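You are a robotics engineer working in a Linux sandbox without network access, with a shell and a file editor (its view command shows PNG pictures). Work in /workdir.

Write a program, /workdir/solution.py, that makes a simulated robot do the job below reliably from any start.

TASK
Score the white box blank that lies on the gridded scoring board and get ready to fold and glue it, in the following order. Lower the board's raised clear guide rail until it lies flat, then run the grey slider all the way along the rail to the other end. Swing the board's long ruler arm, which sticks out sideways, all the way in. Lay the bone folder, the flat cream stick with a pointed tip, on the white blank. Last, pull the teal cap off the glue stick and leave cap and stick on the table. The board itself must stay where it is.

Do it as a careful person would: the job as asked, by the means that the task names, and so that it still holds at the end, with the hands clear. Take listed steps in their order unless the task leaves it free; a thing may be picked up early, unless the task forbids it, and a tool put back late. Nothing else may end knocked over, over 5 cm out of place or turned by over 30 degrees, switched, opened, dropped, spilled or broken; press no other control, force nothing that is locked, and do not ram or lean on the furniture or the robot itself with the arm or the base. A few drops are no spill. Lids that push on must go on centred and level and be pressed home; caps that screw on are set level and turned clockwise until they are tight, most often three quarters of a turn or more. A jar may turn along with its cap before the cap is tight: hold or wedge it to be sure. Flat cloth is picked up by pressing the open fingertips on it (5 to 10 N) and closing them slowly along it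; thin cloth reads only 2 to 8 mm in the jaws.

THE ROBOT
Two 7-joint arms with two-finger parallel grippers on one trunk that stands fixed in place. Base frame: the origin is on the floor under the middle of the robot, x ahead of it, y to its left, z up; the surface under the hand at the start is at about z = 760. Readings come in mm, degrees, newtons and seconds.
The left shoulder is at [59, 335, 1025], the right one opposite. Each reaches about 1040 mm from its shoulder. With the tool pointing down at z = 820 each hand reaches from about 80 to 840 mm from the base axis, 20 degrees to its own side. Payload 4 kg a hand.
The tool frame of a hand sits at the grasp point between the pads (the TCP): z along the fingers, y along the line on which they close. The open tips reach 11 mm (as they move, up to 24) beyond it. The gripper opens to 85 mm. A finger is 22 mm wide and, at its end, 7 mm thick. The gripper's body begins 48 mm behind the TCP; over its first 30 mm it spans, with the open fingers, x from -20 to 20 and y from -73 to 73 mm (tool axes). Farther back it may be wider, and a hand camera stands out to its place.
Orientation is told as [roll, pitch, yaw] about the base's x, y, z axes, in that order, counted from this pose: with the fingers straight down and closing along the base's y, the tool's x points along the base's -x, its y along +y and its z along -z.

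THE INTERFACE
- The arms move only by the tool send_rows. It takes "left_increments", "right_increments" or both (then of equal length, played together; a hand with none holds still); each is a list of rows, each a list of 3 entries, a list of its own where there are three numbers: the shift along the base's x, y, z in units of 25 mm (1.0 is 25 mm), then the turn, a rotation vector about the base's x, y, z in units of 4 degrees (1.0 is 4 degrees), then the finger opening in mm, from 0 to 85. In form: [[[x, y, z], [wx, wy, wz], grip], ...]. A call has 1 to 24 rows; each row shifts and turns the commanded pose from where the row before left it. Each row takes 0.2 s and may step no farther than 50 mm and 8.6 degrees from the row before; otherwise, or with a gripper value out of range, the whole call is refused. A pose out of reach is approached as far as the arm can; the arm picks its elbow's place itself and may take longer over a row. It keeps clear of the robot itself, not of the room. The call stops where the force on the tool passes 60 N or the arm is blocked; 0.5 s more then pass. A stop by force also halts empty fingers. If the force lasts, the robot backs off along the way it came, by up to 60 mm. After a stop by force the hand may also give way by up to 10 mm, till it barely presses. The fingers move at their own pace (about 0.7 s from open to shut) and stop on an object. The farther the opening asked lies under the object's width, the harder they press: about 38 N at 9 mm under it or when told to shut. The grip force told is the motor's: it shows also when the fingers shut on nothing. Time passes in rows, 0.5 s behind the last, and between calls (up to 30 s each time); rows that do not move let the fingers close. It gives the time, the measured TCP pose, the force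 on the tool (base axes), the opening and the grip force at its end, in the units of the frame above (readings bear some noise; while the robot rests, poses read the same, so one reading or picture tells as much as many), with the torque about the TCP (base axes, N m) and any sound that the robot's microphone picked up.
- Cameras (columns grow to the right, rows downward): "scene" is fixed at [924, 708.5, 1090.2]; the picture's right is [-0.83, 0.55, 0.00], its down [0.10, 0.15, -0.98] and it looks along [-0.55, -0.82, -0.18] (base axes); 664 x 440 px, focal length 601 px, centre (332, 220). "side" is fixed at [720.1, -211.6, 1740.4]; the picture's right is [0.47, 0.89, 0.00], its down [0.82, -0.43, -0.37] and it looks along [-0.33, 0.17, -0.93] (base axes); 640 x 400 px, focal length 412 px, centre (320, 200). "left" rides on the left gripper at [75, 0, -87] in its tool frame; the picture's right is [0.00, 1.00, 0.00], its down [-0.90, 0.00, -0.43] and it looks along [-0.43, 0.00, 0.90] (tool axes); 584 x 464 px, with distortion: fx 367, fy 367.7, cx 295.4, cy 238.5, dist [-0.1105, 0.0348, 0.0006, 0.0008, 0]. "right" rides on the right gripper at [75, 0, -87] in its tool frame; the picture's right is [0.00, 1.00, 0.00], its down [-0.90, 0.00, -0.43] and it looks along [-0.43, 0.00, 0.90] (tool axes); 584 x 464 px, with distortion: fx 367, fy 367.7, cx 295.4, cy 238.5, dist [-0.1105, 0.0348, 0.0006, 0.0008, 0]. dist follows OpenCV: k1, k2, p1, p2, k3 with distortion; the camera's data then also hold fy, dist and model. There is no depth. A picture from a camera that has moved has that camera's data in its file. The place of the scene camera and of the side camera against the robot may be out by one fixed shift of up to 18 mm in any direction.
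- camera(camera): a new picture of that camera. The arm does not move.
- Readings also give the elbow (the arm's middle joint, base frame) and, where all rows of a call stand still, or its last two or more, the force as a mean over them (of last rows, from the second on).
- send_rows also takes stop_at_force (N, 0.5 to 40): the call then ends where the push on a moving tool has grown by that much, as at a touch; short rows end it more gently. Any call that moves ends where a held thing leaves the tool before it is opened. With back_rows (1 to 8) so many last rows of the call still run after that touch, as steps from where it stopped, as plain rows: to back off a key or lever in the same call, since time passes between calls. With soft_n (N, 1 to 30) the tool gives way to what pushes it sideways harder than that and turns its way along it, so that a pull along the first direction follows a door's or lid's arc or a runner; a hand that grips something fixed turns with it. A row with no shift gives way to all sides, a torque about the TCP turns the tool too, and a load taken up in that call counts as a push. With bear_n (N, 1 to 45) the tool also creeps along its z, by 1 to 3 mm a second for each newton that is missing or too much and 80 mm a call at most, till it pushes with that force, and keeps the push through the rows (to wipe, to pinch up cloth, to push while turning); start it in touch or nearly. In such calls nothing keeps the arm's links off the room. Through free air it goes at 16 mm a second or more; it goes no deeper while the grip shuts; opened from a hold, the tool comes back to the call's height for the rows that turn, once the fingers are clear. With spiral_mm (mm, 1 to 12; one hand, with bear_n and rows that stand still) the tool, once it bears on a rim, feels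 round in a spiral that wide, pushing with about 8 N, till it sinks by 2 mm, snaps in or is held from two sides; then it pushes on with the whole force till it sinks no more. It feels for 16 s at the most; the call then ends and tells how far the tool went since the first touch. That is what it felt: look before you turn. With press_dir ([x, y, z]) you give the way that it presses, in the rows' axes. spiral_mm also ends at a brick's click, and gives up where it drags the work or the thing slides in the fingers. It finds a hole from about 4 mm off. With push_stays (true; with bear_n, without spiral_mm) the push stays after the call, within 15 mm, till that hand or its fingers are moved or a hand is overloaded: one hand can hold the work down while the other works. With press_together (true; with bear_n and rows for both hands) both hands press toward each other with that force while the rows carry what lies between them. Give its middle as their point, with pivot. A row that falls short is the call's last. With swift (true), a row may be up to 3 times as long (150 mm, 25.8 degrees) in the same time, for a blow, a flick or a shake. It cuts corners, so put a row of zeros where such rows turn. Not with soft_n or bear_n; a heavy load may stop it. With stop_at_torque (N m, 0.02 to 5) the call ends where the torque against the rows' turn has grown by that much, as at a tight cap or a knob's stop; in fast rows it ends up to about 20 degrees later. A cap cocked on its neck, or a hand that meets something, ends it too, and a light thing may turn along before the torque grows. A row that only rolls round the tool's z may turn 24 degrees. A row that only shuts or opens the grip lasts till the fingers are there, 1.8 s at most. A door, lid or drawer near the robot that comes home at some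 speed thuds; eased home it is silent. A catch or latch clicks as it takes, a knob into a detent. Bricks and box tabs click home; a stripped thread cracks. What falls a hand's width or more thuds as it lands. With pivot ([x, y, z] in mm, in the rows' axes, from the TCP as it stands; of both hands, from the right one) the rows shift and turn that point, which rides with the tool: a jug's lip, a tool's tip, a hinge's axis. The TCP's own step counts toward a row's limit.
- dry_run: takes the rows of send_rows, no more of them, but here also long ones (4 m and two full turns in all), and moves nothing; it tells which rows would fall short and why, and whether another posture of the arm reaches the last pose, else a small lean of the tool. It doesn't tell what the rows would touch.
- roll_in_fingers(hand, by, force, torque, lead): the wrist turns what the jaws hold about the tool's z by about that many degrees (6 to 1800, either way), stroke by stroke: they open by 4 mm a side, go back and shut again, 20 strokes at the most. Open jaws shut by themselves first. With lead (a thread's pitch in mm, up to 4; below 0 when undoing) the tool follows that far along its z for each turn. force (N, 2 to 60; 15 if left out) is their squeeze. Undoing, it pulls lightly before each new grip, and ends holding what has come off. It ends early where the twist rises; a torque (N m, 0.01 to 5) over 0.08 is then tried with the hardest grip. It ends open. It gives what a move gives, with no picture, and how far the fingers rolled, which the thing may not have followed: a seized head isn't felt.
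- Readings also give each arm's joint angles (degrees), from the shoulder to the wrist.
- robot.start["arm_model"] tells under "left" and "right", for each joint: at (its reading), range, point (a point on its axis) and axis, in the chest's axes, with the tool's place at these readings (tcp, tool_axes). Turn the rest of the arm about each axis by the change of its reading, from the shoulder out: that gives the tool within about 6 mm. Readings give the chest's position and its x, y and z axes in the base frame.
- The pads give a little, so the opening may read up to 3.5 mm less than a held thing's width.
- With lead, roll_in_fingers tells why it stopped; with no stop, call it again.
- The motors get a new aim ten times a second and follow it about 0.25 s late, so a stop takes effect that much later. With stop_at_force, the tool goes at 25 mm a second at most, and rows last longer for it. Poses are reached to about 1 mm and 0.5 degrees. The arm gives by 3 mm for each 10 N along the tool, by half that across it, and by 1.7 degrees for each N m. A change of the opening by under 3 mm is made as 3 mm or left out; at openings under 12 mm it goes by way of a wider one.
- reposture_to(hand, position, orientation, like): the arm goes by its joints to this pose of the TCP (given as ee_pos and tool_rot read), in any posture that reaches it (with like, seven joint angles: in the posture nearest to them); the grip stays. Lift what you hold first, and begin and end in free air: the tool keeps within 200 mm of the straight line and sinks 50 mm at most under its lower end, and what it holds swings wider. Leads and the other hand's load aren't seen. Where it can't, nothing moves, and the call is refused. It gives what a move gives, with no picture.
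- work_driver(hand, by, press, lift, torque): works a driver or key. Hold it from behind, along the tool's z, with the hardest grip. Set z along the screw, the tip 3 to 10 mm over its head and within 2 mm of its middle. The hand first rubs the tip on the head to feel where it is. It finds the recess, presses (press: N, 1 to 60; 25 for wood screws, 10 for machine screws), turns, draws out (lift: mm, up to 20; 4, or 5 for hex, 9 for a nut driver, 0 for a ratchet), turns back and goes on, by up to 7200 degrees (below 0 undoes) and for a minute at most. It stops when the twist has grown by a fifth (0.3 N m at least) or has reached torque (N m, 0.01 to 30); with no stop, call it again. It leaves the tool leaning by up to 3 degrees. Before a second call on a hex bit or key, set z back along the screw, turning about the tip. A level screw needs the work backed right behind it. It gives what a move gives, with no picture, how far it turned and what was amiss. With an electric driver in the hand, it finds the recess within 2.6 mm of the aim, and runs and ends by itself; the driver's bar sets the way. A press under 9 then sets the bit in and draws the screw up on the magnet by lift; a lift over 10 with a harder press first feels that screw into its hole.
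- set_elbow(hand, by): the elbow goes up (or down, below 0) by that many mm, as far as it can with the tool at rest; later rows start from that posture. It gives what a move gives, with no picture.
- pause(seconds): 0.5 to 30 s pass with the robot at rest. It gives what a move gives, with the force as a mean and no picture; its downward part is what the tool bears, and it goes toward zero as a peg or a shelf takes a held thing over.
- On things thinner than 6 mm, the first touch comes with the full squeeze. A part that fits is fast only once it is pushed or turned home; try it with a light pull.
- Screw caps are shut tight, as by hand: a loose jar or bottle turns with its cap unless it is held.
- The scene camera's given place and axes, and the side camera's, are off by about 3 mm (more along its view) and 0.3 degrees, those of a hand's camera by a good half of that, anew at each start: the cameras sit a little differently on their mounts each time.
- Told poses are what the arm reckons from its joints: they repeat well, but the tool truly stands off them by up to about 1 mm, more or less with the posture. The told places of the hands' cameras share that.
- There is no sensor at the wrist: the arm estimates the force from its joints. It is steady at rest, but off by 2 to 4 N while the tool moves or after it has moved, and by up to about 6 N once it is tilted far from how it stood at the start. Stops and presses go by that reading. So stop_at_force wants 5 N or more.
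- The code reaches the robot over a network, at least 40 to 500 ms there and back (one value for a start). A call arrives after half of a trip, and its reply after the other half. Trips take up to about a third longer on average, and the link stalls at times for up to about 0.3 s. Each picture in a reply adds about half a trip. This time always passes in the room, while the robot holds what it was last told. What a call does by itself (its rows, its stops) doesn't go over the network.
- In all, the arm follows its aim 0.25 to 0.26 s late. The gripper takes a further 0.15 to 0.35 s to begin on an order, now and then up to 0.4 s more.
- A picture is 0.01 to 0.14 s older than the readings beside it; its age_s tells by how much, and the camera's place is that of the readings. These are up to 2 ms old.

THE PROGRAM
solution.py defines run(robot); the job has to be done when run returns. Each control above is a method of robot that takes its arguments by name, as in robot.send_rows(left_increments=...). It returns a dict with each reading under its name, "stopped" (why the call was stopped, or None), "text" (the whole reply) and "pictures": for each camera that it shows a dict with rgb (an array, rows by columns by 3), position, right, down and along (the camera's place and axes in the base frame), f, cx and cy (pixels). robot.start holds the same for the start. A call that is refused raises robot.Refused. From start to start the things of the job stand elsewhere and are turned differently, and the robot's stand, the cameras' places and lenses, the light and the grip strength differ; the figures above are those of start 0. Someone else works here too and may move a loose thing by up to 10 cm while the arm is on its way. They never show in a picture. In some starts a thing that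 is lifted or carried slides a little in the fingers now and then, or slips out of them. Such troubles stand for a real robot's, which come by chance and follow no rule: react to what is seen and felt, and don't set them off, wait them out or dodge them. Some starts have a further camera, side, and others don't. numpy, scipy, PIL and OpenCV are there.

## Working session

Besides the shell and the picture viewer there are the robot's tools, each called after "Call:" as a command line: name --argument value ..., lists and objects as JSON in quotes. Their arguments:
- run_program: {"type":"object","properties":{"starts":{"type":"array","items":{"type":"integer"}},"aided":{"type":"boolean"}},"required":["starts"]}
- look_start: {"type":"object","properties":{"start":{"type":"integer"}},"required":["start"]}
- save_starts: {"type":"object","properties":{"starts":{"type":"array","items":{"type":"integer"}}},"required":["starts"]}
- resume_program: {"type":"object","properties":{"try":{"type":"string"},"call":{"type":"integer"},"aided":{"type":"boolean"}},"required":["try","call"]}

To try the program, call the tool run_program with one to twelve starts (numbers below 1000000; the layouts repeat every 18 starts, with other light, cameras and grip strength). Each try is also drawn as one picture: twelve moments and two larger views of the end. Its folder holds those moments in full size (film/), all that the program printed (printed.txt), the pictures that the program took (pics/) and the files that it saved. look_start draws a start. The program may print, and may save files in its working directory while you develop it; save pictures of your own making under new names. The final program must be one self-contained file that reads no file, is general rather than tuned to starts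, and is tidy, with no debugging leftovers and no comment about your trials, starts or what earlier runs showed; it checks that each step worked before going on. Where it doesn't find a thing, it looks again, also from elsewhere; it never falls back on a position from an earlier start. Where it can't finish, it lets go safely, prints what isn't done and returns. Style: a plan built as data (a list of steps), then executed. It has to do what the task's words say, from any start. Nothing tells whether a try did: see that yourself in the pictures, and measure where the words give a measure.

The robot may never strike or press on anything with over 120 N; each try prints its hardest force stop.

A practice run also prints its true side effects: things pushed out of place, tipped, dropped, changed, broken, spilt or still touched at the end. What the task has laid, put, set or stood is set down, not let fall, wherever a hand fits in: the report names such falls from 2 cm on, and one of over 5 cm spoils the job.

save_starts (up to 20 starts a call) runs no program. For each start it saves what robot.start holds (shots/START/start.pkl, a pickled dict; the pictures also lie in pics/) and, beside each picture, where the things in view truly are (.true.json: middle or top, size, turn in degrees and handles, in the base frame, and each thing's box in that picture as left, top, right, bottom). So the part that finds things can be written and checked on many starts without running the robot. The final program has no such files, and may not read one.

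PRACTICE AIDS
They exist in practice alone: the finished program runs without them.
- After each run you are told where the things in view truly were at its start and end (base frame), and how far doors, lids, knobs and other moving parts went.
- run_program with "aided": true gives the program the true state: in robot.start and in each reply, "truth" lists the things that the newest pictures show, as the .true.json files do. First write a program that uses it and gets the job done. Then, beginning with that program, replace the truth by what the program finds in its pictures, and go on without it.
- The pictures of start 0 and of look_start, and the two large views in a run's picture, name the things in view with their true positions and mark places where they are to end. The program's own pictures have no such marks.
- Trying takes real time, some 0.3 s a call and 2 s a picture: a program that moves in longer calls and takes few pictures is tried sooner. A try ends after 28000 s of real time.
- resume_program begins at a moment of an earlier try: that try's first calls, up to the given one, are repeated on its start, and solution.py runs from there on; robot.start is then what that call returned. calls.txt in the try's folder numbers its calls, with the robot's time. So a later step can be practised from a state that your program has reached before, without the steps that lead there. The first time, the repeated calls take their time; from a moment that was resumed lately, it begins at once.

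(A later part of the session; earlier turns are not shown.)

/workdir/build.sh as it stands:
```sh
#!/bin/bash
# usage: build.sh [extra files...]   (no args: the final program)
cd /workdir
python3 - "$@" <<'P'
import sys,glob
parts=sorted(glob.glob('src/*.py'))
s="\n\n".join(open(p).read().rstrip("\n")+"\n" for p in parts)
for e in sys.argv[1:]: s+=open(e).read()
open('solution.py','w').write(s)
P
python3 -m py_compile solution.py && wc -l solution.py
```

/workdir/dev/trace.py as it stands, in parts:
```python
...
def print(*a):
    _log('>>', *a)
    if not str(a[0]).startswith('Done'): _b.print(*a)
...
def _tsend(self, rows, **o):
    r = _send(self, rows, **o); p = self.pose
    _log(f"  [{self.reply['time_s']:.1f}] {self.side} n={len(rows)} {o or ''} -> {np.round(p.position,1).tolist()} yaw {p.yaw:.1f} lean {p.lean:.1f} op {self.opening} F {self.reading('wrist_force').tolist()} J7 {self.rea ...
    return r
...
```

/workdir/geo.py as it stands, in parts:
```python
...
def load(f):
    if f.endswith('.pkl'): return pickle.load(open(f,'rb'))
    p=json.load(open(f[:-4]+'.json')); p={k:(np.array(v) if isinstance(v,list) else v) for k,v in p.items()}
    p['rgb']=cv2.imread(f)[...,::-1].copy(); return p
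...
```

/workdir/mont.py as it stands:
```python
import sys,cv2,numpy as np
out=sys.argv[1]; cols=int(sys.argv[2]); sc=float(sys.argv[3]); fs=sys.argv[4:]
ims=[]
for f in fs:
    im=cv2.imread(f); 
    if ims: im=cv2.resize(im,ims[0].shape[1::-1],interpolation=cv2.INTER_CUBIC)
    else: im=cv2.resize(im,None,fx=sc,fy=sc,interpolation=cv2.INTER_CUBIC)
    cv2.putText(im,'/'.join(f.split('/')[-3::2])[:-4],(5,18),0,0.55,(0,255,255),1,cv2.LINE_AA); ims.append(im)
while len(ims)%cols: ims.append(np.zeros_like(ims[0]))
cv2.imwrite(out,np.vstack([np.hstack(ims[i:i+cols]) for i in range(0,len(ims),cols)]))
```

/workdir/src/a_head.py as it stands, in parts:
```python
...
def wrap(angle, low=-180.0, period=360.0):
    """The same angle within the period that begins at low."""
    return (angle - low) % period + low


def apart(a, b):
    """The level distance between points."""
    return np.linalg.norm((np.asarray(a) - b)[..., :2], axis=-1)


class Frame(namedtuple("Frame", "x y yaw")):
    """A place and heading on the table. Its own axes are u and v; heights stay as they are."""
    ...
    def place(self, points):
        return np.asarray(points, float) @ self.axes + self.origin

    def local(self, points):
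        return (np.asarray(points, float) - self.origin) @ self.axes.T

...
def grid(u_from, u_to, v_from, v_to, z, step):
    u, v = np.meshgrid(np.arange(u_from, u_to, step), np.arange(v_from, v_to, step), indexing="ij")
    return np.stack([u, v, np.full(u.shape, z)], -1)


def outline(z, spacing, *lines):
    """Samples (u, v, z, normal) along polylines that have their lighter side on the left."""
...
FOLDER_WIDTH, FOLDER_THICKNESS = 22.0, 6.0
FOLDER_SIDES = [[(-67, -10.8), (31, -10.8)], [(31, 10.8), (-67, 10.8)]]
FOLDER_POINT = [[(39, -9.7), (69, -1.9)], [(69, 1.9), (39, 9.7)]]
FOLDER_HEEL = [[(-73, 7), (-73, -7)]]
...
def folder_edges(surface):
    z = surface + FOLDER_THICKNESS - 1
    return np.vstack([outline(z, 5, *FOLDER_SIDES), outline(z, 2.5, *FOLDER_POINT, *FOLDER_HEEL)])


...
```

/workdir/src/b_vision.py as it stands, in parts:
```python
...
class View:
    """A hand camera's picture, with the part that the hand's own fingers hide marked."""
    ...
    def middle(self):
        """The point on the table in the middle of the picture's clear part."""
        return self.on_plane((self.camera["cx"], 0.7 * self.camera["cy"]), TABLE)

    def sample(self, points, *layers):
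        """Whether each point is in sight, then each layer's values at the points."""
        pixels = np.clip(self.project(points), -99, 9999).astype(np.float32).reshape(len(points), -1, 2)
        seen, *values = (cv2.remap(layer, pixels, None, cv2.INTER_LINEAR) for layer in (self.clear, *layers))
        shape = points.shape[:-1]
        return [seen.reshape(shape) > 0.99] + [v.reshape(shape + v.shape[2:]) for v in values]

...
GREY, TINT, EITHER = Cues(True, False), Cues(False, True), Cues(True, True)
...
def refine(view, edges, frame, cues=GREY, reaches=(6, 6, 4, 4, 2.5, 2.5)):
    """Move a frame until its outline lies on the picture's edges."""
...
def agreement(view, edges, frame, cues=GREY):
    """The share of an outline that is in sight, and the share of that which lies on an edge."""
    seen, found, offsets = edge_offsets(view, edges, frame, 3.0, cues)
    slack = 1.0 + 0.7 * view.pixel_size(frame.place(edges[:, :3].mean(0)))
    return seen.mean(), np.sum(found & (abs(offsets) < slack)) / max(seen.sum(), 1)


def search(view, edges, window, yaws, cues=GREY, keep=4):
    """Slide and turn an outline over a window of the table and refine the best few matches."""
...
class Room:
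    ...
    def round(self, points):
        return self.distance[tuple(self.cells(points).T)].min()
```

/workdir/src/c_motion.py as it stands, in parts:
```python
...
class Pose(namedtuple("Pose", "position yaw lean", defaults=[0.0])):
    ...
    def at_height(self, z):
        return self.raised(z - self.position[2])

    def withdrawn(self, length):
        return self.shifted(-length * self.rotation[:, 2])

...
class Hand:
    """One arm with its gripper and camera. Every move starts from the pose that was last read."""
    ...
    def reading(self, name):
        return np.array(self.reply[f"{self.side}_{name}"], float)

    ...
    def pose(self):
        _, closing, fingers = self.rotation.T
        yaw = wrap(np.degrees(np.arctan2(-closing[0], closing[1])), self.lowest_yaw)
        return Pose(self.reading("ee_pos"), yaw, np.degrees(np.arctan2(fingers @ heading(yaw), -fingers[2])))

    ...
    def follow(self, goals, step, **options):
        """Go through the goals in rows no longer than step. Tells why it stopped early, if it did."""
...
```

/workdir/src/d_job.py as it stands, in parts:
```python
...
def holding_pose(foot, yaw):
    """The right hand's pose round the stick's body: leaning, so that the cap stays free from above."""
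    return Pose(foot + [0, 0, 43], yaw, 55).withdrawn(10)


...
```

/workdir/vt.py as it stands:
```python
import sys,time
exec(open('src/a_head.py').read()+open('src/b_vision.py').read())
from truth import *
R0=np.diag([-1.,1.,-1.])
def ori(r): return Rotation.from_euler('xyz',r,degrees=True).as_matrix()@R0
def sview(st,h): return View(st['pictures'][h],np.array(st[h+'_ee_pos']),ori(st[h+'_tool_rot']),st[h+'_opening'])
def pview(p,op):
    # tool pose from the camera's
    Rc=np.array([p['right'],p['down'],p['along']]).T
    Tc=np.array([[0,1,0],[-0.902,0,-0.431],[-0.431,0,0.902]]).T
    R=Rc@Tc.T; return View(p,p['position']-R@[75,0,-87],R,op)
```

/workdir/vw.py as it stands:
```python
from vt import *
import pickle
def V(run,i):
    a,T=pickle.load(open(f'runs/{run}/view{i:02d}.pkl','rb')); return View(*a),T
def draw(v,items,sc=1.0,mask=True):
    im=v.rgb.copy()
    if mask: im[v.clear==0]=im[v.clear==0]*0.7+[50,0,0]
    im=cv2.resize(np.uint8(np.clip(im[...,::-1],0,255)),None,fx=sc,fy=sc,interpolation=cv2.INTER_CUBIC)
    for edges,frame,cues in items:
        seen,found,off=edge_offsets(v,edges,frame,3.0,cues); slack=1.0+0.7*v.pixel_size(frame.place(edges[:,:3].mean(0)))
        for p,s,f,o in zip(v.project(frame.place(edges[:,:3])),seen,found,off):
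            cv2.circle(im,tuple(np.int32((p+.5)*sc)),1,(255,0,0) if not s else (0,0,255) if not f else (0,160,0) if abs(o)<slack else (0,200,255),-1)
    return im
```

View /workdir/v/m.png

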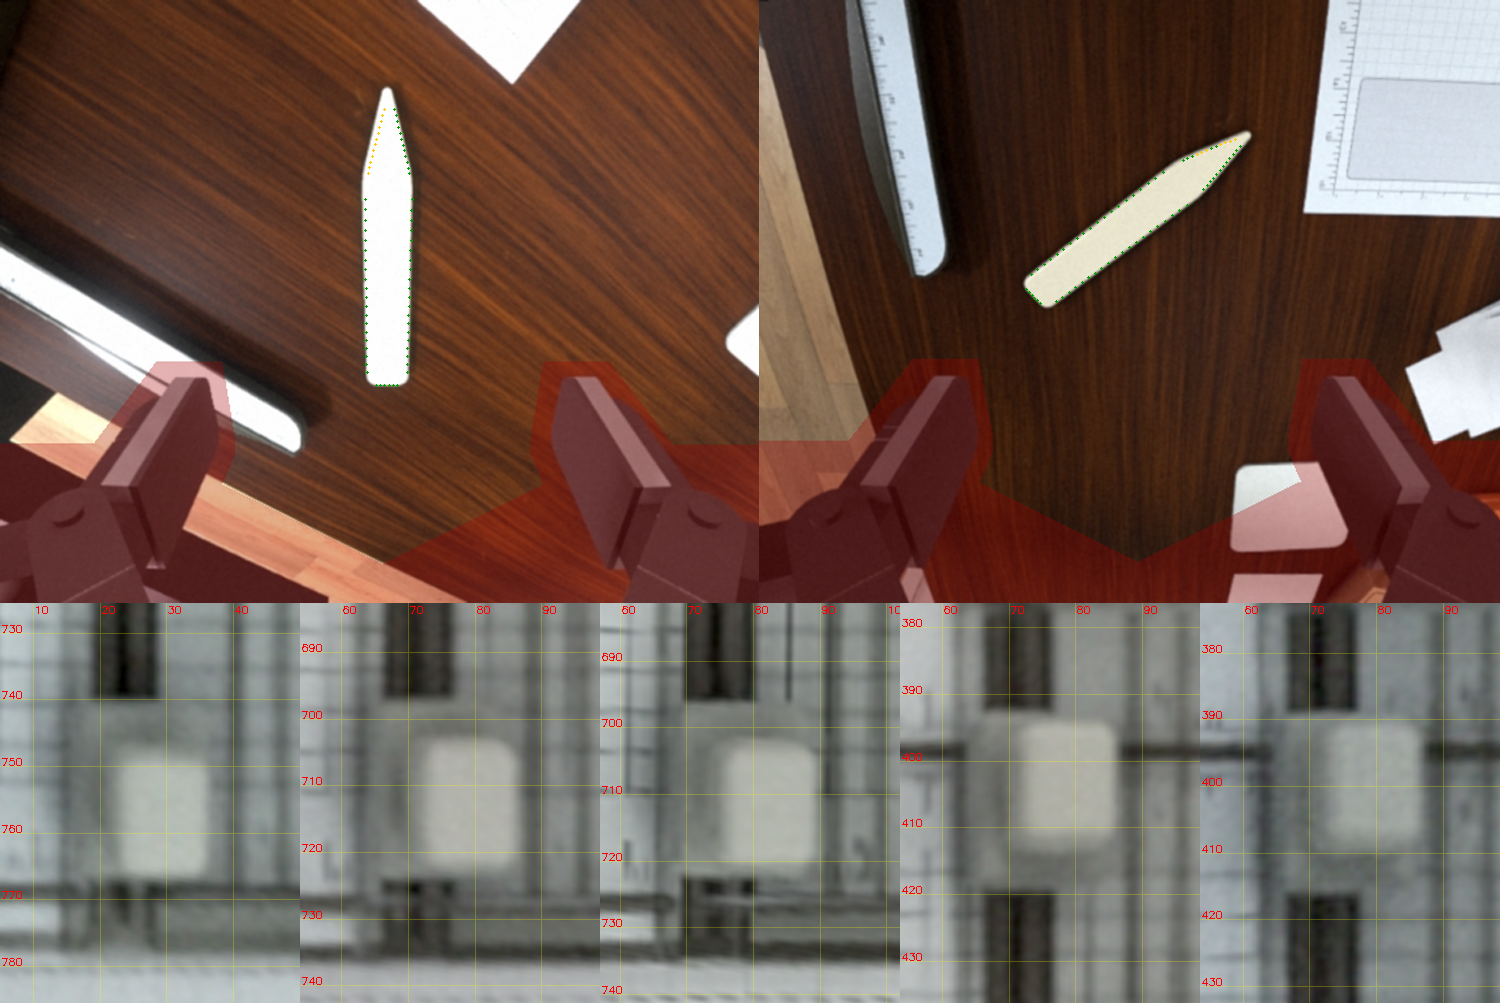

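```bash
cd /workdir && cat > t10.py <<'E'
from vw import *
import glob
acc=[];ims=[]
side=outline(765,5,*FOLDER_SIDES,[(-73,7),(-73,-7)],[(-73,7),(-73,-7)],[(-73,7),(-73,-7)])
for f in sorted(glob.glob('runs/010*/view*.pkl')):
    a,T=pickle.load(open(f,'rb'))
    if 'bone folder' not in T or T['bone folder']['centre'][2]>765 or a[1][2]>900 or a[1][2]<850: continue
    v=View(*a); q=T['bone folder']; fit=refine(v,side,Frame(*q['centre'][:2],q['yaw']))
    if fit.seen<1 or fit.support<0.9 or (acc and acc[-1][0]==f[:18]): continue
    g=fit.frame.place(grid(-85,95,-20,20,765,0.15)); s,grey=v.sample(g,v.grey)
    acc.append((f[:18],Frame(*q['centre'][:2],q['yaw']).local(fit.frame.origin).round(1),fit.frame.local(v.camera['position']).round()))
    w=((grey>(grey.max()+np.median(grey[:,:20]))/2).sum(1)*0.15/2); us=np.arange(-85,95,0.15)
    print(acc[-1],'len',us[w>1][[0,-1]].round(1),'half',[round(float(np.interp(u,us,w)),1) for u in (-70,-50,-20,10,25,30,35,40,45,50,55,60,65,70,74)])
E
python3 t10.py; ls runs/010_start105/film; python3 mont.py v/m.png 2 1 runs/010_start105/film/09* runs/010_start105/film/10* runs/010_start103/film/09* runs/010_start103/film/10*
```

```text
('runs/010_start101/', array([ 1.2, -0.6,  0. ]), array([ 76.,   2., 983.])) len [-73.   76.1] half [10.3, 11.3, 11.5, 11.3, 11.3, 11.3, 11.2, 10.8, 9.8, 8.4, 7.3, 5.9, 4.6, 3.4, 2.3]
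('runs/010_start102/', array([ 0.1, -2.9,  0. ]), array([-78.,  -1., 983.])) len [-85.   72.8] half [10.2, 10.9, 10.9, 10.7, 10.9, 10.8, 10.5, 9.8, 8.7, 7.4, 6.1, 4.8, 3.5, 2.2, 0.0]
('runs/010_start103/', array([-0.7,  1.3,  0. ]), array([ 71.,  -1., 983.])) len [-73.   75.7] half [10.2, 11.1, 11.0, 11.0, 11.1, 11.0, 10.9, 10.5, 9.4, 8.2, 6.9, 5.6, 4.3, 3.1, 2.1]
('runs/010_start104/', array([-1.3,  0.2,  0. ]), array([ 71.,  -0., 983.])) len [-73.   75.7] half [10.3, 10.9, 10.9, 10.8, 10.8, 10.9, 10.7, 10.2, 9.2, 8.0, 6.7, 5.5, 4.1, 2.8, 1.8]
('runs/010_start105/', array([ 1.7, -0.5,  0. ]), array([ 69.,  -0., 984.])) len [-73.   72.2] half [10.1, 10.9, 10.8, 10.8, 10.8, 10.7, 10.5, 9.8, 8.5, 7.3, 6.0, 4.6, 3.4, 2.2, 0.0]
('runs/010_start106/', array([-1. ,  1.6,  0. ]), array([ 71.,  -1., 983.])) len [-73.  89.] half [10.3, 10.9, 11.0, 10.9, 10.9, 10.9, 10.7, 9.9, 8.8, 7.4, 6.1, 4.3, 0.0, 8.0, 10.6]
('runs/010_start107/', array([-0.5, -0.1,  0. ]), array([ 71.,  -1., 982.])) len [-72.8  75.1] half [10.3, 10.9, 10.9, 10.9, 10.9, 10.9, 10.9, 10.3, 9.2, 8.0, 6.7, 5.3, 4.1, 2.7, 1.8]
('runs/010_start109/', array([-2.4,  0.4,  0. ]), array([ 72.,  -1., 984.])) len [-72.8  74.8] half [10.2, 10.9, 11.0, 10.9, 11.0, 11.0, 10.9, 10.1, 9.1, 7.9, 6.6, 5.3, 4.0, 2.7, 1.7]
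00_0s.png
01_19s.png
02_29s.png
03_51s.png
04_68s.png
05_88s.png
06_103s.png
07_124s.png
08_152s.png
09_182s.png
10_205s.png
11_241s.png
```

View /workdir/v/m.png

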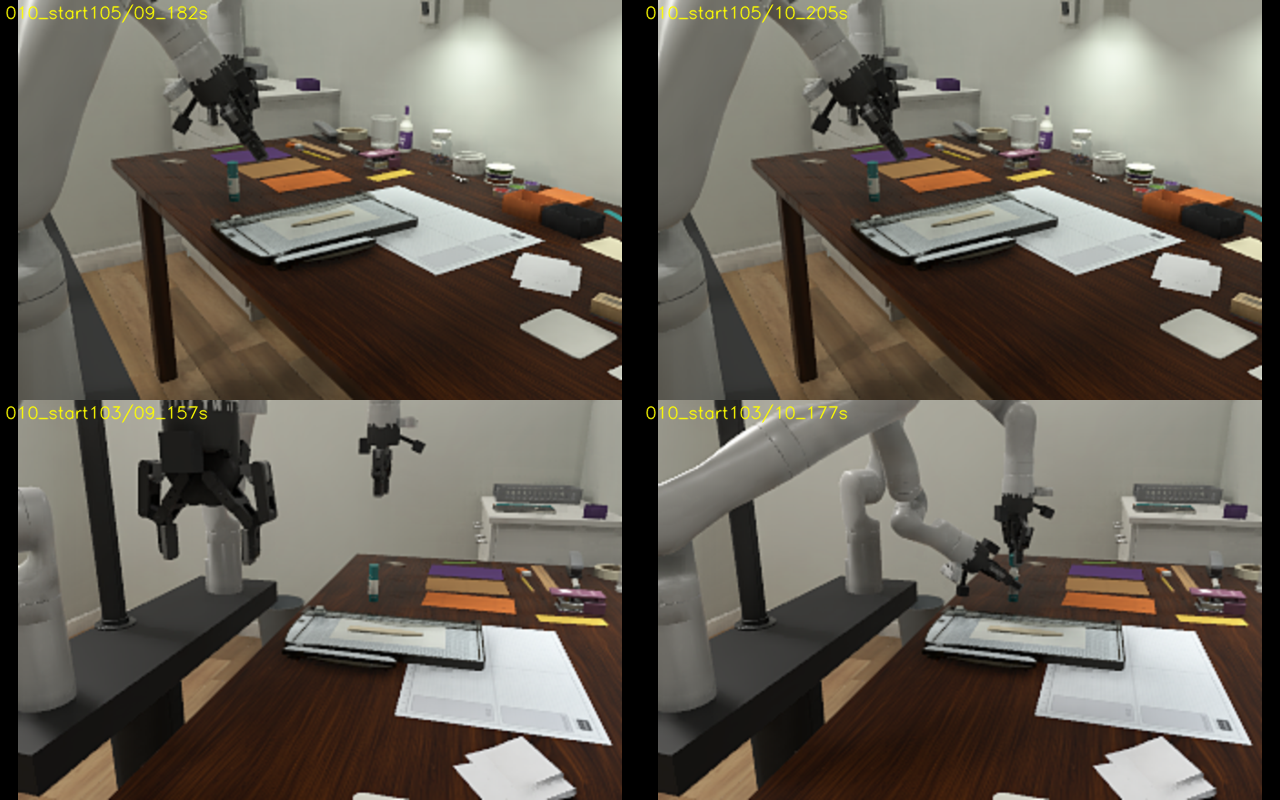

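```bash
cd /workdir && python3 - <<'E'
s=open('src/a_head.py').read()
s=s.replace("FOLDER_SIDES = [[(-67, -10.8), (31, -10.8)], [(31, 10.8), (-67, 10.8)]]","FOLDER_SIDES = [[(-67, -10.9), (35, -10.9)], [(35, 10.9), (-67, 10.9)]]")
s=s.replace("FOLDER_POINT = [[(39, -9.7), (69, -1.9)], [(69, 1.9), (39, 9.7)]]","FOLDER_POINT = [[(42, -9.7), (70, -2.6)], [(70, 2.6), (42, 9.7)]]")
open('src/a_head.py','w').write(s)
E
cat > t11.py <<'E'
from vw import *
import glob
for f in sorted(glob.glob(sys.argv[1]))[::int(sys.argv[2])]:
    a,T=pickle.load(open(f,'rb'))
    if a[0]['position'][1]>60 and 'bone folder' not in T: continue
    v=View(*a); m=v.middle(); w=0.7*(v.camera['position'][2]-760); q=T.get('bone folder'); true=false=None
    for surface in (760,779):
        e=folder_edges(surface)
        for g in search(v,e,(m[0]-w,m[0]+w,m[1]-w,m[1]+w),np.arange(0,360,4.),EITHER):
            r=(round(g.support,2),round(g.seen,2),[round(float(agreement(v,outline(surface+5,2.5,l),g.frame,EITHER)[1]),1) for l in FOLDER_POINT+FOLDER_HEEL],surface)
            r=tuple(float(x) if isinstance(x,np.floating) else x for x in r)
            if q and apart(g.frame.origin,q['centre'])<25 and abs(wrap(g.frame.yaw-q['yaw']))<10:
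                if abs(q['centre'][2]-3-surface)<9 and (true is None or r>true[0]): true=(r,(g.frame.origin-q['centre'])[:2].round().tolist())
            elif g.seen>0.7 and (false is None or r>false[0]): false=(r,np.round(g.frame).tolist())
    print(f[5:-4].replace('_start','/').replace('view',''),'z%d'%a[1][2],'T',true,'F',false)
E
python3 t11.py 'runs/010_start10[2-7]/view*.pkl' 2; head -3 runs/010_start105/calls.txt; grep -n "17[0-9]\.[0-9]" runs/010_start105/calls.txt | cut -c1-120
```

```text
010/102/01 z1030 T None F ((0.67, 1.0, [1.0, 0.1, 1.0], 779), [430.0, -52.0, 272.0])
010/102/03 z954 T None F ((0.74, 0.94, [1.0, 0.3, 1.0], 779), [431.0, -52.0, 272.0])
010/102/05 z954 T None F ((0.71, 1.0, [0.3, 0.5, 0.0], 760), [449.0, -296.0, 270.0])
010/102/07 z954 T None F ((0.7, 1.0, [0.2, 0.5, 0.0], 760), [581.0, -164.0, 358.0])
010/102/09 z895 T ((1.0, 1.0, [1.0, 1.0, 1.0], 760), [-3.0, 1.0]) F ((0.63, 1.0, [0.2, 0.2, 0.0], 760), [624.0, -348.0, 76.0])
010/102/11 z954 T ((1.0, 1.0, [1.0, 1.0, 1.0], 779), [-4.0, -1.0]) F ((0.67, 1.0, [0.2, 0.4, 0.0], 760), [579.0, -170.0, 358.0])
010/102/13 z1029 T None F ((0.49, 1.0, [0.6, 0.6, 0.0], 760), [649.0, 58.0, 181.0])
010/102/15 z989 T None F ((0.45, 0.93, [0.2, 0.5, 0.0], 779), [613.0, 64.0, -0.0])
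010/102/17 z989 T None F ((0.43, 1.0, [0.4, 0.4, 0.0], 760), [615.0, 54.0, -0.0])
010/103/01 z1030 T None F ((0.67, 1.0, [0.8, 0.6, 0.0], 779), [385.0, -19.0, 274.0])
010/103/03 z954 T None F ((0.68, 0.94, [1.0, 0.2, 1.0], 779), [383.0, -5.0, 272.0])
010/103/05 z955 T None F ((0.69, 1.0, [0.2, 0.4, 0.0], 760), [403.0, -248.0, 270.0])
010/103/07 z955 T None F ((0.69, 1.0, [0.2, 0.4, 0.0], 760), [539.0, -112.0, 358.0])
010/103/09 z895 T ((1.0, 1.0, [1.0, 1.0, 1.0], 760), [-0.0, 1.0]) F ((0.64, 1.0, [0.2, 0.2, 0.0], 760), [492.0, -391.0, 172.0])
010/103/11 z953 T ((1.0, 1.0, [1.0, 1.0, 1.0], 779), [-0.0, 1.0]) F ((0.66, 1.0, [0.2, 0.1, 0.5], 760), [516.0, -120.0, 178.0])
010/103/13 z905 T ((1.0, 1.0, [1.0, 1.0, 1.0], 779), [-1.0, 1.0]) F ((0.56, 1.0, [0.2, 0.0, 0.0], 779), [537.0, 13.0, 181.0])
010/103/15 z1029 T None F ((0.5, 1.0, [0.6, 0.4, 0.5], 760), [644.0, 112.0, 181.0])
010/103/17 z1029 T ((1.0, 1.0, [1.0, 1.0, 1.0], 779), [5.0, 3.0]) F ((0.69, 1.0, [0.6, 0.1, 0.0], 779), [501.0, -101.0, 177.0])
010/103/19 z945 T None F ((0.47, 0.89, [0.6, 0.8, 0.0], 779), [400.0, 151.0, 45.0])
010/103/21 z989 T None F ((0.49, 0.87, [0.7, 0.8, 0.3], 760), [538.0, 110.0, 181.0])
010/104/02 z954 T None F ((0.56, 0.9, [0.0, 0.4, 0.0], 779), [480.0, 143.0, 2.0])
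010/104/04 z954 T None F ((0.67, 1.0, [0.2, 0.3, 0.0], 760), [403.0, -200.0, 270.0])
010/104/06 z955 T None F ((0.69, 1.0, [0.2, 0.4, 0.0], 760), [539.0, -63.0, 358.0])
010/104/08 z895 T ((1.0, 1.0, [1.0, 1.0, 1.0], 760), [0.0, -1.0]) F ((0.61, 1.0, [0.2, 0.2, 0.0], 760), [552.0, -352.0, 292.0])
010/104/10 z895 T ((1.0, 1.0, [1.0, 1.0, 1.0], 760), [0.0, -1.0]) F ((0.67, 1.0, [0.3, 0.5, 0.0], 760), [553.0, -353.0, 292.0])
010/104/12 z954 T ((1.0, 1.0, [1.0, 1.0, 1.0], 779), [2.0, 0.0]) F ((0.66, 1.0, [0.1, 0.4, 0.0], 760), [535.0, -72.0, 359.0])
010/104/14 z1029 T ((1.0, 1.0, [1.0, 1.0, 1.0], 779), [-1.0, 2.0]) F ((0.74, 1.0, [1.0, 0.4, 0.2], 760), [404.0, 245.0, 262.0])
010/104/16 z945 T None F ((0.49, 0.73, [0.4, 0.6, 0.0], 779), [340.0, 433.0, 88.0])
010/105/01 z1030 T None F ((0.67, 1.0, [0.8, 0.6, 0.0], 779), [431.0, -67.0, 274.0])
010/105/03 z955 T None F ((0.69, 0.97, [1.0, 0.2, 1.0], 779), [430.0, -54.0, 272.0])
010/105/05 z955 T None F ((0.73, 1.0, [0.4, 0.5, 0.0], 760), [454.0, -293.0, 270.0])
010/105/07 z953 T None F ((0.7, 1.0, [0.2, 0.5, 0.0], 760), [585.0, -163.0, 358.0])
010/105/09 z895 T ((1.0, 1.0, [1.0, 1.0, 1.0], 760), [0.0, 1.0]) F ((0.57, 1.0, [0.2, 0.2, 0.0], 760), [578.0, -492.0, 274.0])
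010/105/11 z929 T ((1.0, 0.74, [1.0, 1.0, 1.0], 760), [1.0, 1.0]) F ((0.73, 0.91, [0.2, 0.3, 0.0], 760), [512.0, -442.0, 272.0])
010/105/13 z820 T ((1.0, 1.0, [1.0, 1.0, 1.0], 760), [0.0, 1.0]) F ((0.57, 1.0, [0.1, 0.1, 0.0], 760), [511.0, -439.0, 272.0])
010/105/15 z930 T ((1.0, 1.0, [1.0, 1.0, 1.0], 779), [0.0, 1.0]) F ((0.8, 0.8, [0.2, 0.6, 0.3], 760), [565.0, -169.0, 179.0])
010/105/17 z989 T None F ((0.7, 0.86, [0.2, 0.7, 0.0], 760), [568.0, 34.0, 181.0])
010/105/19 z989 T None F ((0.69, 0.87, [0.2, 0.7, 0.0], 760), [572.0, 34.0, 181.0])
010/105/21 z990 T None F ((0.68, 0.86, [0.2, 0.6, 0.0], 760), [571.0, 34.0, 181.0])
010/106/02 z953 T None F ((0.57, 0.99, [0.4, 0.1, 0.0], 779), [483.0, 96.0, 178.0])
010/106/04 z954 T None F ((0.71, 0.97, [1.0, 0.2, 1.0], 779), [383.0, -1.0, 272.0])
010/106/06 z955 T ((0.96, 1.0, [0.8, 0.9, 1.0], 760), [-1.0, -0.0]) F ((0.7, 1.0, [0.2, 0.1, 1.0], 760), [400.0, -162.0, 270.0])
010/106/08 z1030 T ((1.0, 1.0, [1.0, 1.0, 1.0], 760), [-1.0, -1.0]) F ((0.64, 1.0, [0.3, 0.3, 0.0], 779), [493.0, -323.0, 341.0])
010/106/10 z819 T ((0.99, 1.0, [0.9, 1.0, 1.0], 760), [1.0, -2.0]) F ((0.57, 1.0, [0.1, 0.1, 0.0], 760), [495.0, -324.0, 341.0])
010/106/12 z954 T None F ((0.7, 1.0, [0.2, 0.5, 0.0], 760), [533.0, -114.0, 358.0])
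010/106/14 z895 T ((1.0, 1.0, [1.0, 1.0, 1.0], 760), [1.0, 1.0]) F ((0.63, 1.0, [0.2, 0.2, 0.0], 760), [521.0, -357.0, 341.0])
010/106/16 z955 T ((1.0, 1.0, [1.0, 1.0, 1.0], 779), [-2.0, -0.0]) F ((0.69, 1.0, [1.0, 0.2, 0.8], 779), [381.0, -1.0, 272.0])
010/106/18 z1029 T None F ((0.45, 0.86, [0.4, 0.3, 0.0], 760), [523.0, 104.0, -0.0])
010/106/20 z944 T None F ((0.49, 0.76, [0.5, 0.4, 0.0], 760), [324.0, 390.0, 88.0])
010/107/01 z1030 T None F ((0.66, 1.0, [0.8, 0.6, 0.0], 779), [383.0, -19.0, 274.0])
010/107/03 z955 T None F ((0.64, 0.79, [1.0, 1.0, 0.0], 760), [375.0, -21.0, 275.0])
010/107/05 z954 T ((1.0, 1.0, [1.0, 1.0, 1.0], 760), [1.0, -2.0]) F ((0.69, 1.0, [0.2, 0.4, 0.0], 760), [401.0, -246.0, 270.0])
010/107/07 z1030 T ((1.0, 0.57, [0.0, 0.0, 1.0], 760), [1.0, 1.0]) F ((0.69, 0.74, [0.2, 0.4, 0.0], 779), [565.0, -293.0, 292.0])
010/107/09 z819 T ((1.0, 1.0, [1.0, 1.0, 1.0], 760), [0.0, -2.0]) F ((0.57, 1.0, [0.0, 0.1, 0.0], 760), [568.0, -295.0, 292.0])
010/107/11 z954 T None F ((0.7, 1.0, [0.2, 0.5, 0.0], 760), [536.0, -111.0, 358.0])
010/107/13 z895 T ((1.0, 1.0, [1.0, 1.0, 1.0], 760), [-0.0, -0.0]) F ((0.56, 1.0, [0.1, 0.0, 0.0], 760), [578.0, -360.0, 292.0])
010/107/15 z954 T ((1.0, 1.0, [1.0, 1.0, 1.0], 779), [1.0, 1.0]) F ((0.69, 1.0, [0.1, 0.6, 0.0], 760), [529.0, -120.0, -1.0])
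010/107/17 z1028 T None F ((0.47, 1.0, [0.5, 0.7, 0.0], 760), [599.0, 110.0, 182.0])
010/107/19 z944 T None F ((0.48, 0.93, [0.8, 0.8, 0.0], 779), [345.0, 261.0, 28.0])
1 3.6 s send_rows
2 7.2 s send_rows
3 7.6 s camera
74:74 172.0 s send_rows
75:75 175.7 s send_rows
76:76 176.1 s camera
77:77 178.7 s send_rows
```

```bash
cd /workdir && cat > moved.py <<'E'
import re,sys,glob
for f in sorted(sum((glob.glob(a+'/log.txt') for a in sys.argv[1:]),[])):
    last={}; lines=open(f).read().split('\n'); out=[]; lastview={}
    for i,l in enumerate(lines):
        if l.startswith('  view'):
            for n,c in re.findall(r'\|(folder|stick|board) (\[[^\]]*\])',l):
                c=eval(c)
                if n in last and abs(c[0]-last[n][0])+abs(c[1]-last[n][1])>8:
                    between=[x for x in lines[lastview[n]:i] if x.startswith('  [')]
                    if n!='folder' or not any(re.search(r'op 2[0-3]\.',x) for x in between):
                        out.append(f"   {n} {last[n]}->{c} at {l[2:8]} after: "+' ; '.join(re.sub(r' (n=\d+|lean.*|\{.*\})','',x.strip()) for x in between[-3:]))
                last[n]=c; lastview[n]=i
        if l.startswith('>>') and 'Done' not in l or ('stopped' in l and 'TOUCH' not in l): out.append('   '+l[-200:])
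    print(f[5:-8]); print('\n'.join(out[:int(6)]))
E
python3 moved.py 'runs/010_start10[3-9]' | cut -c1-330
sed -i "s/J7 {self.reading('joint angles')\[6\]}/J {self.reading('joint angles').round().astype(int).tolist()} E {self.reading('elbow').round().astype(int).tolist()}/" dev/trace.py
cat > dev/e7.py <<'E'

def run(robot):
    L, R = Hand(robot, 'left'), Hand(robot, 'right'); A = np.array
    def sh(t):
        for h in (L, R): print(t, h.side, h.pose.position, h.reading('joint angles'), h.reading('elbow'))
    sh('start')
    foot = A([535., 230, 760]); yaw = 30
    hp = holding_pose(foot, yaw)
    print(R.follow([hp.withdrawn(70).at_height(910)], 35)); sh('a')
    r = robot.set_elbow(hand='left', by=-100); L.reply = r; print(r['text'][:100]); sh('b')
    print(R.follow([hp.withdrawn(70).at_height(910)], 35)); sh('c')
E
./build.sh dev/trace.py dev/e7.py
```

```text
010_start103

010_start104

010_start105
   folder [576, -473, 763]->[510, -420, 763] at view10 after: [126.8] right  -> [576.6, -476.0, 821.0] yaw -86.3
   >> pull the cap off the glue stick: the right hand did not get there: the pose is out of reach
   >> pull the cap off the glue stick: the right hand did not get there: the pose is out of reach
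   >> pull the cap off the glue stick: the right hand did not get there: the pose is out of reach
   >> pull the cap off the glue stick: the right hand did not get there: the pose is out of reach
   >> pull the cap off the glue stick: the right hand did not get there: the pose is out of reach
010_start106

010_start107

010_start109

1063 solution.py
```

Call:
resume_program --try "010_start105" --call 77

```text
start 105: the program ran to its end; ended at 184 s after 3 calls; force stops 0; side effects: none; picture: runs/011_start105/film.png
truly, at the start (base frame, mm): clear guide rail middle [602.0, 65.0, 813.0], turned to 91.0 degrees (shut 0.0, open 92.0); scoring slider middle [758.0, 70.0, 823.0], slid to 0.0 (shut 0.0, open 305.0); swing-out ruler middle [454.0, -245.0, 773.0], turned to 0.0 degrees (shut 88.0, open 0.0); bone folder middle [576.0, -473.0, 763.0], turned 94.0 degrees; white box blank middle [610.0, -30.0, 779.0], its own corners [[501.0, 28.0, 779.0], [503.0, -93.0, 779.0], [719.0, -88.0, 779.0], [717.0, 32.0, 779.0]], 100% lying open; glue stick middle [535.0, 230.0, 801.0], turned -90.0 degrees; glue stick cap middle [535.0, 230.0, 839.0], turned -90.0 degrees; scoring button middle [758.0, 77.0, 822.0], slid to -0.0 (shut 0.0, open 2.0); scoring board middle [600.0, -50.0, 774.0], turned -90.0 degrees; orange box blank middle [765.0, 285.0, 760.0], its own corners [[660.0, 351.0, 761.0], [654.0, 230.0, 761.0], [870.0, 219.0, 761.0], [876.0, 339.0, 761.0]], 100% lying open; scored card base middle [760.0, 445.0, 760.0], its own corners [[650.0, 511.0, 761.0], [655.0, 371.0, 761.0], [870.0, 379.0, 761.0], [866.0, 518.0, 761.0]], 100% lying open
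truly, at the end (base frame, mm): clear guide rail middle [602.0, 37.0, 783.0], turned to -0.0 degrees (shut 0.0, open 92.0); scoring slider middle [453.0, 28.0, 787.0], slid to 305.0 (shut 0.0, open 305.0); swing-out ruler middle [542.0, -163.0, 773.0], turned to 88.0 degrees (shut 88.0, open 0.0); bone folder middle [611.0, -37.0, 782.0], turned -179.0 degrees; white box blank middle [611.0, -29.0, 779.0], its own corners [[502.0, 29.0, 779.0], [504.0, -92.0, 779.0], [720.0, -88.0, 779.0], [718.0, 33.0, 779.0]], 100% lying open; glue stick middle [535.0, 230.0, 801.0], turned -90.0 degrees; glue stick cap middle [535.0, 230.0, 839.0], turned -90.0 degrees; scoring button middle [453.0, 28.0, 795.0], slid to -0.0 (shut 0.0, open 2.0); scoring board middle [600.0, -50.0, 774.0], turned -90.0 degrees; orange box blank middle [765.0, 285.0, 760.0], its own corners [[660.0, 351.0, 761.0], [654.0, 230.0, 761.0], [870.0, 219.0, 761.0], [876.0, 339.0, 761.0]], 100% lying open; scored card base middle [760.0, 445.0, 760.0], its own corners [[650.0, 511.0, 761.0], [655.0, 371.0, 761.0], [870.0, 379.0, 761.0], [866.0, 518.0, 761.0]], 100% lying open; grid sheet middle [798.0, -99.0, 760.0], its own corners [[658.0, 117.0, 760.0], [658.0, -315.0, 760.0], [938.0, -315.0, 760.0], [938.0, 117.0, 760.0]], 100% lying open
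truly, parts that move: clear guide rail turns from 0 (shut) to 92 (open) degrees: 91 at the start, -0 to 91 on the way, -0 at the end; scoring slider slides from 0 (shut) to 305 (open) mm: 0 at the start, 0 to 305 on the way, 305 at the end; swing-out ruler turns from 88 (shut) to 0 (open) degrees: 0 at the start, 0 to 88 on the way, 88 at the end; scoring button slides from 0 (shut) to 2 (open) mm: -0 at the start, -0 to -0 on the way, -0 at the end; punch ram slides from 0 (shut) to 11 (open) mm: -0 at the start, -0 to -0 on the way, -0 at the end; punch lever turns from 0 (shut) to 8 (open) degrees: -0 at the start, -0 to -0 on the way, -0 at the end; black ink pad lid turns from 0 (shut) to 150 (open) degrees: -0 at the start, -0 to -0 on the way, -0 at the end
start left [534.7 229.5 945.2] [ 53.6  50.9  83.3  89.3 -50.8  85.2   1.4] [ 265.    70.2 1284.8]
start right [ 419.3 -429.7 1019.6] [-53.7  15.9 -48.2  98.7  12.5  70.5  92.7] [ 119.8 -424.1 1431.2]
the pose is out of reach
a left [534.7 229.5 945.2] [ 53.6  50.9  83.3  89.3 -50.8  85.2   1.4] [ 265.    70.2 1284.8]
a right [452.7 -72.2 956.5] [ 16.5  31.2 -52.1 105.4  61.6  68.8  62.3] [ 267.1 -276.9 1386.9]
time_s: 183.1
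left_ee_pos: [535.0, 229.7, 945.4]
left_tool_rot: [0.2, 0.1, -149.9]
left_wrist_force:
b left [535.  229.7 945.4] [ 53.6  50.8  83.2  89.2 -50.8  85.2   1.4] [ 264.8   70.9 1286. ]
b right [452.7 -72.2 956.5] [ 16.5  31.2 -52.1 105.4  61.6  68.8  62.3] [ 267.1 -276.9 1386.9]
the pose is out of reach
c left [535.  229.7 945.4] [ 53.6  50.8  83.2  89.2 -50.8  85.2   1.4] [ 264.8   70.9 1286. ]
c right [452.8 -72.7 956.6] [ 16.4  31.2 -52.2 105.5  61.6  68.7  62.3] [ 267.  -276.9 1386.9]
```

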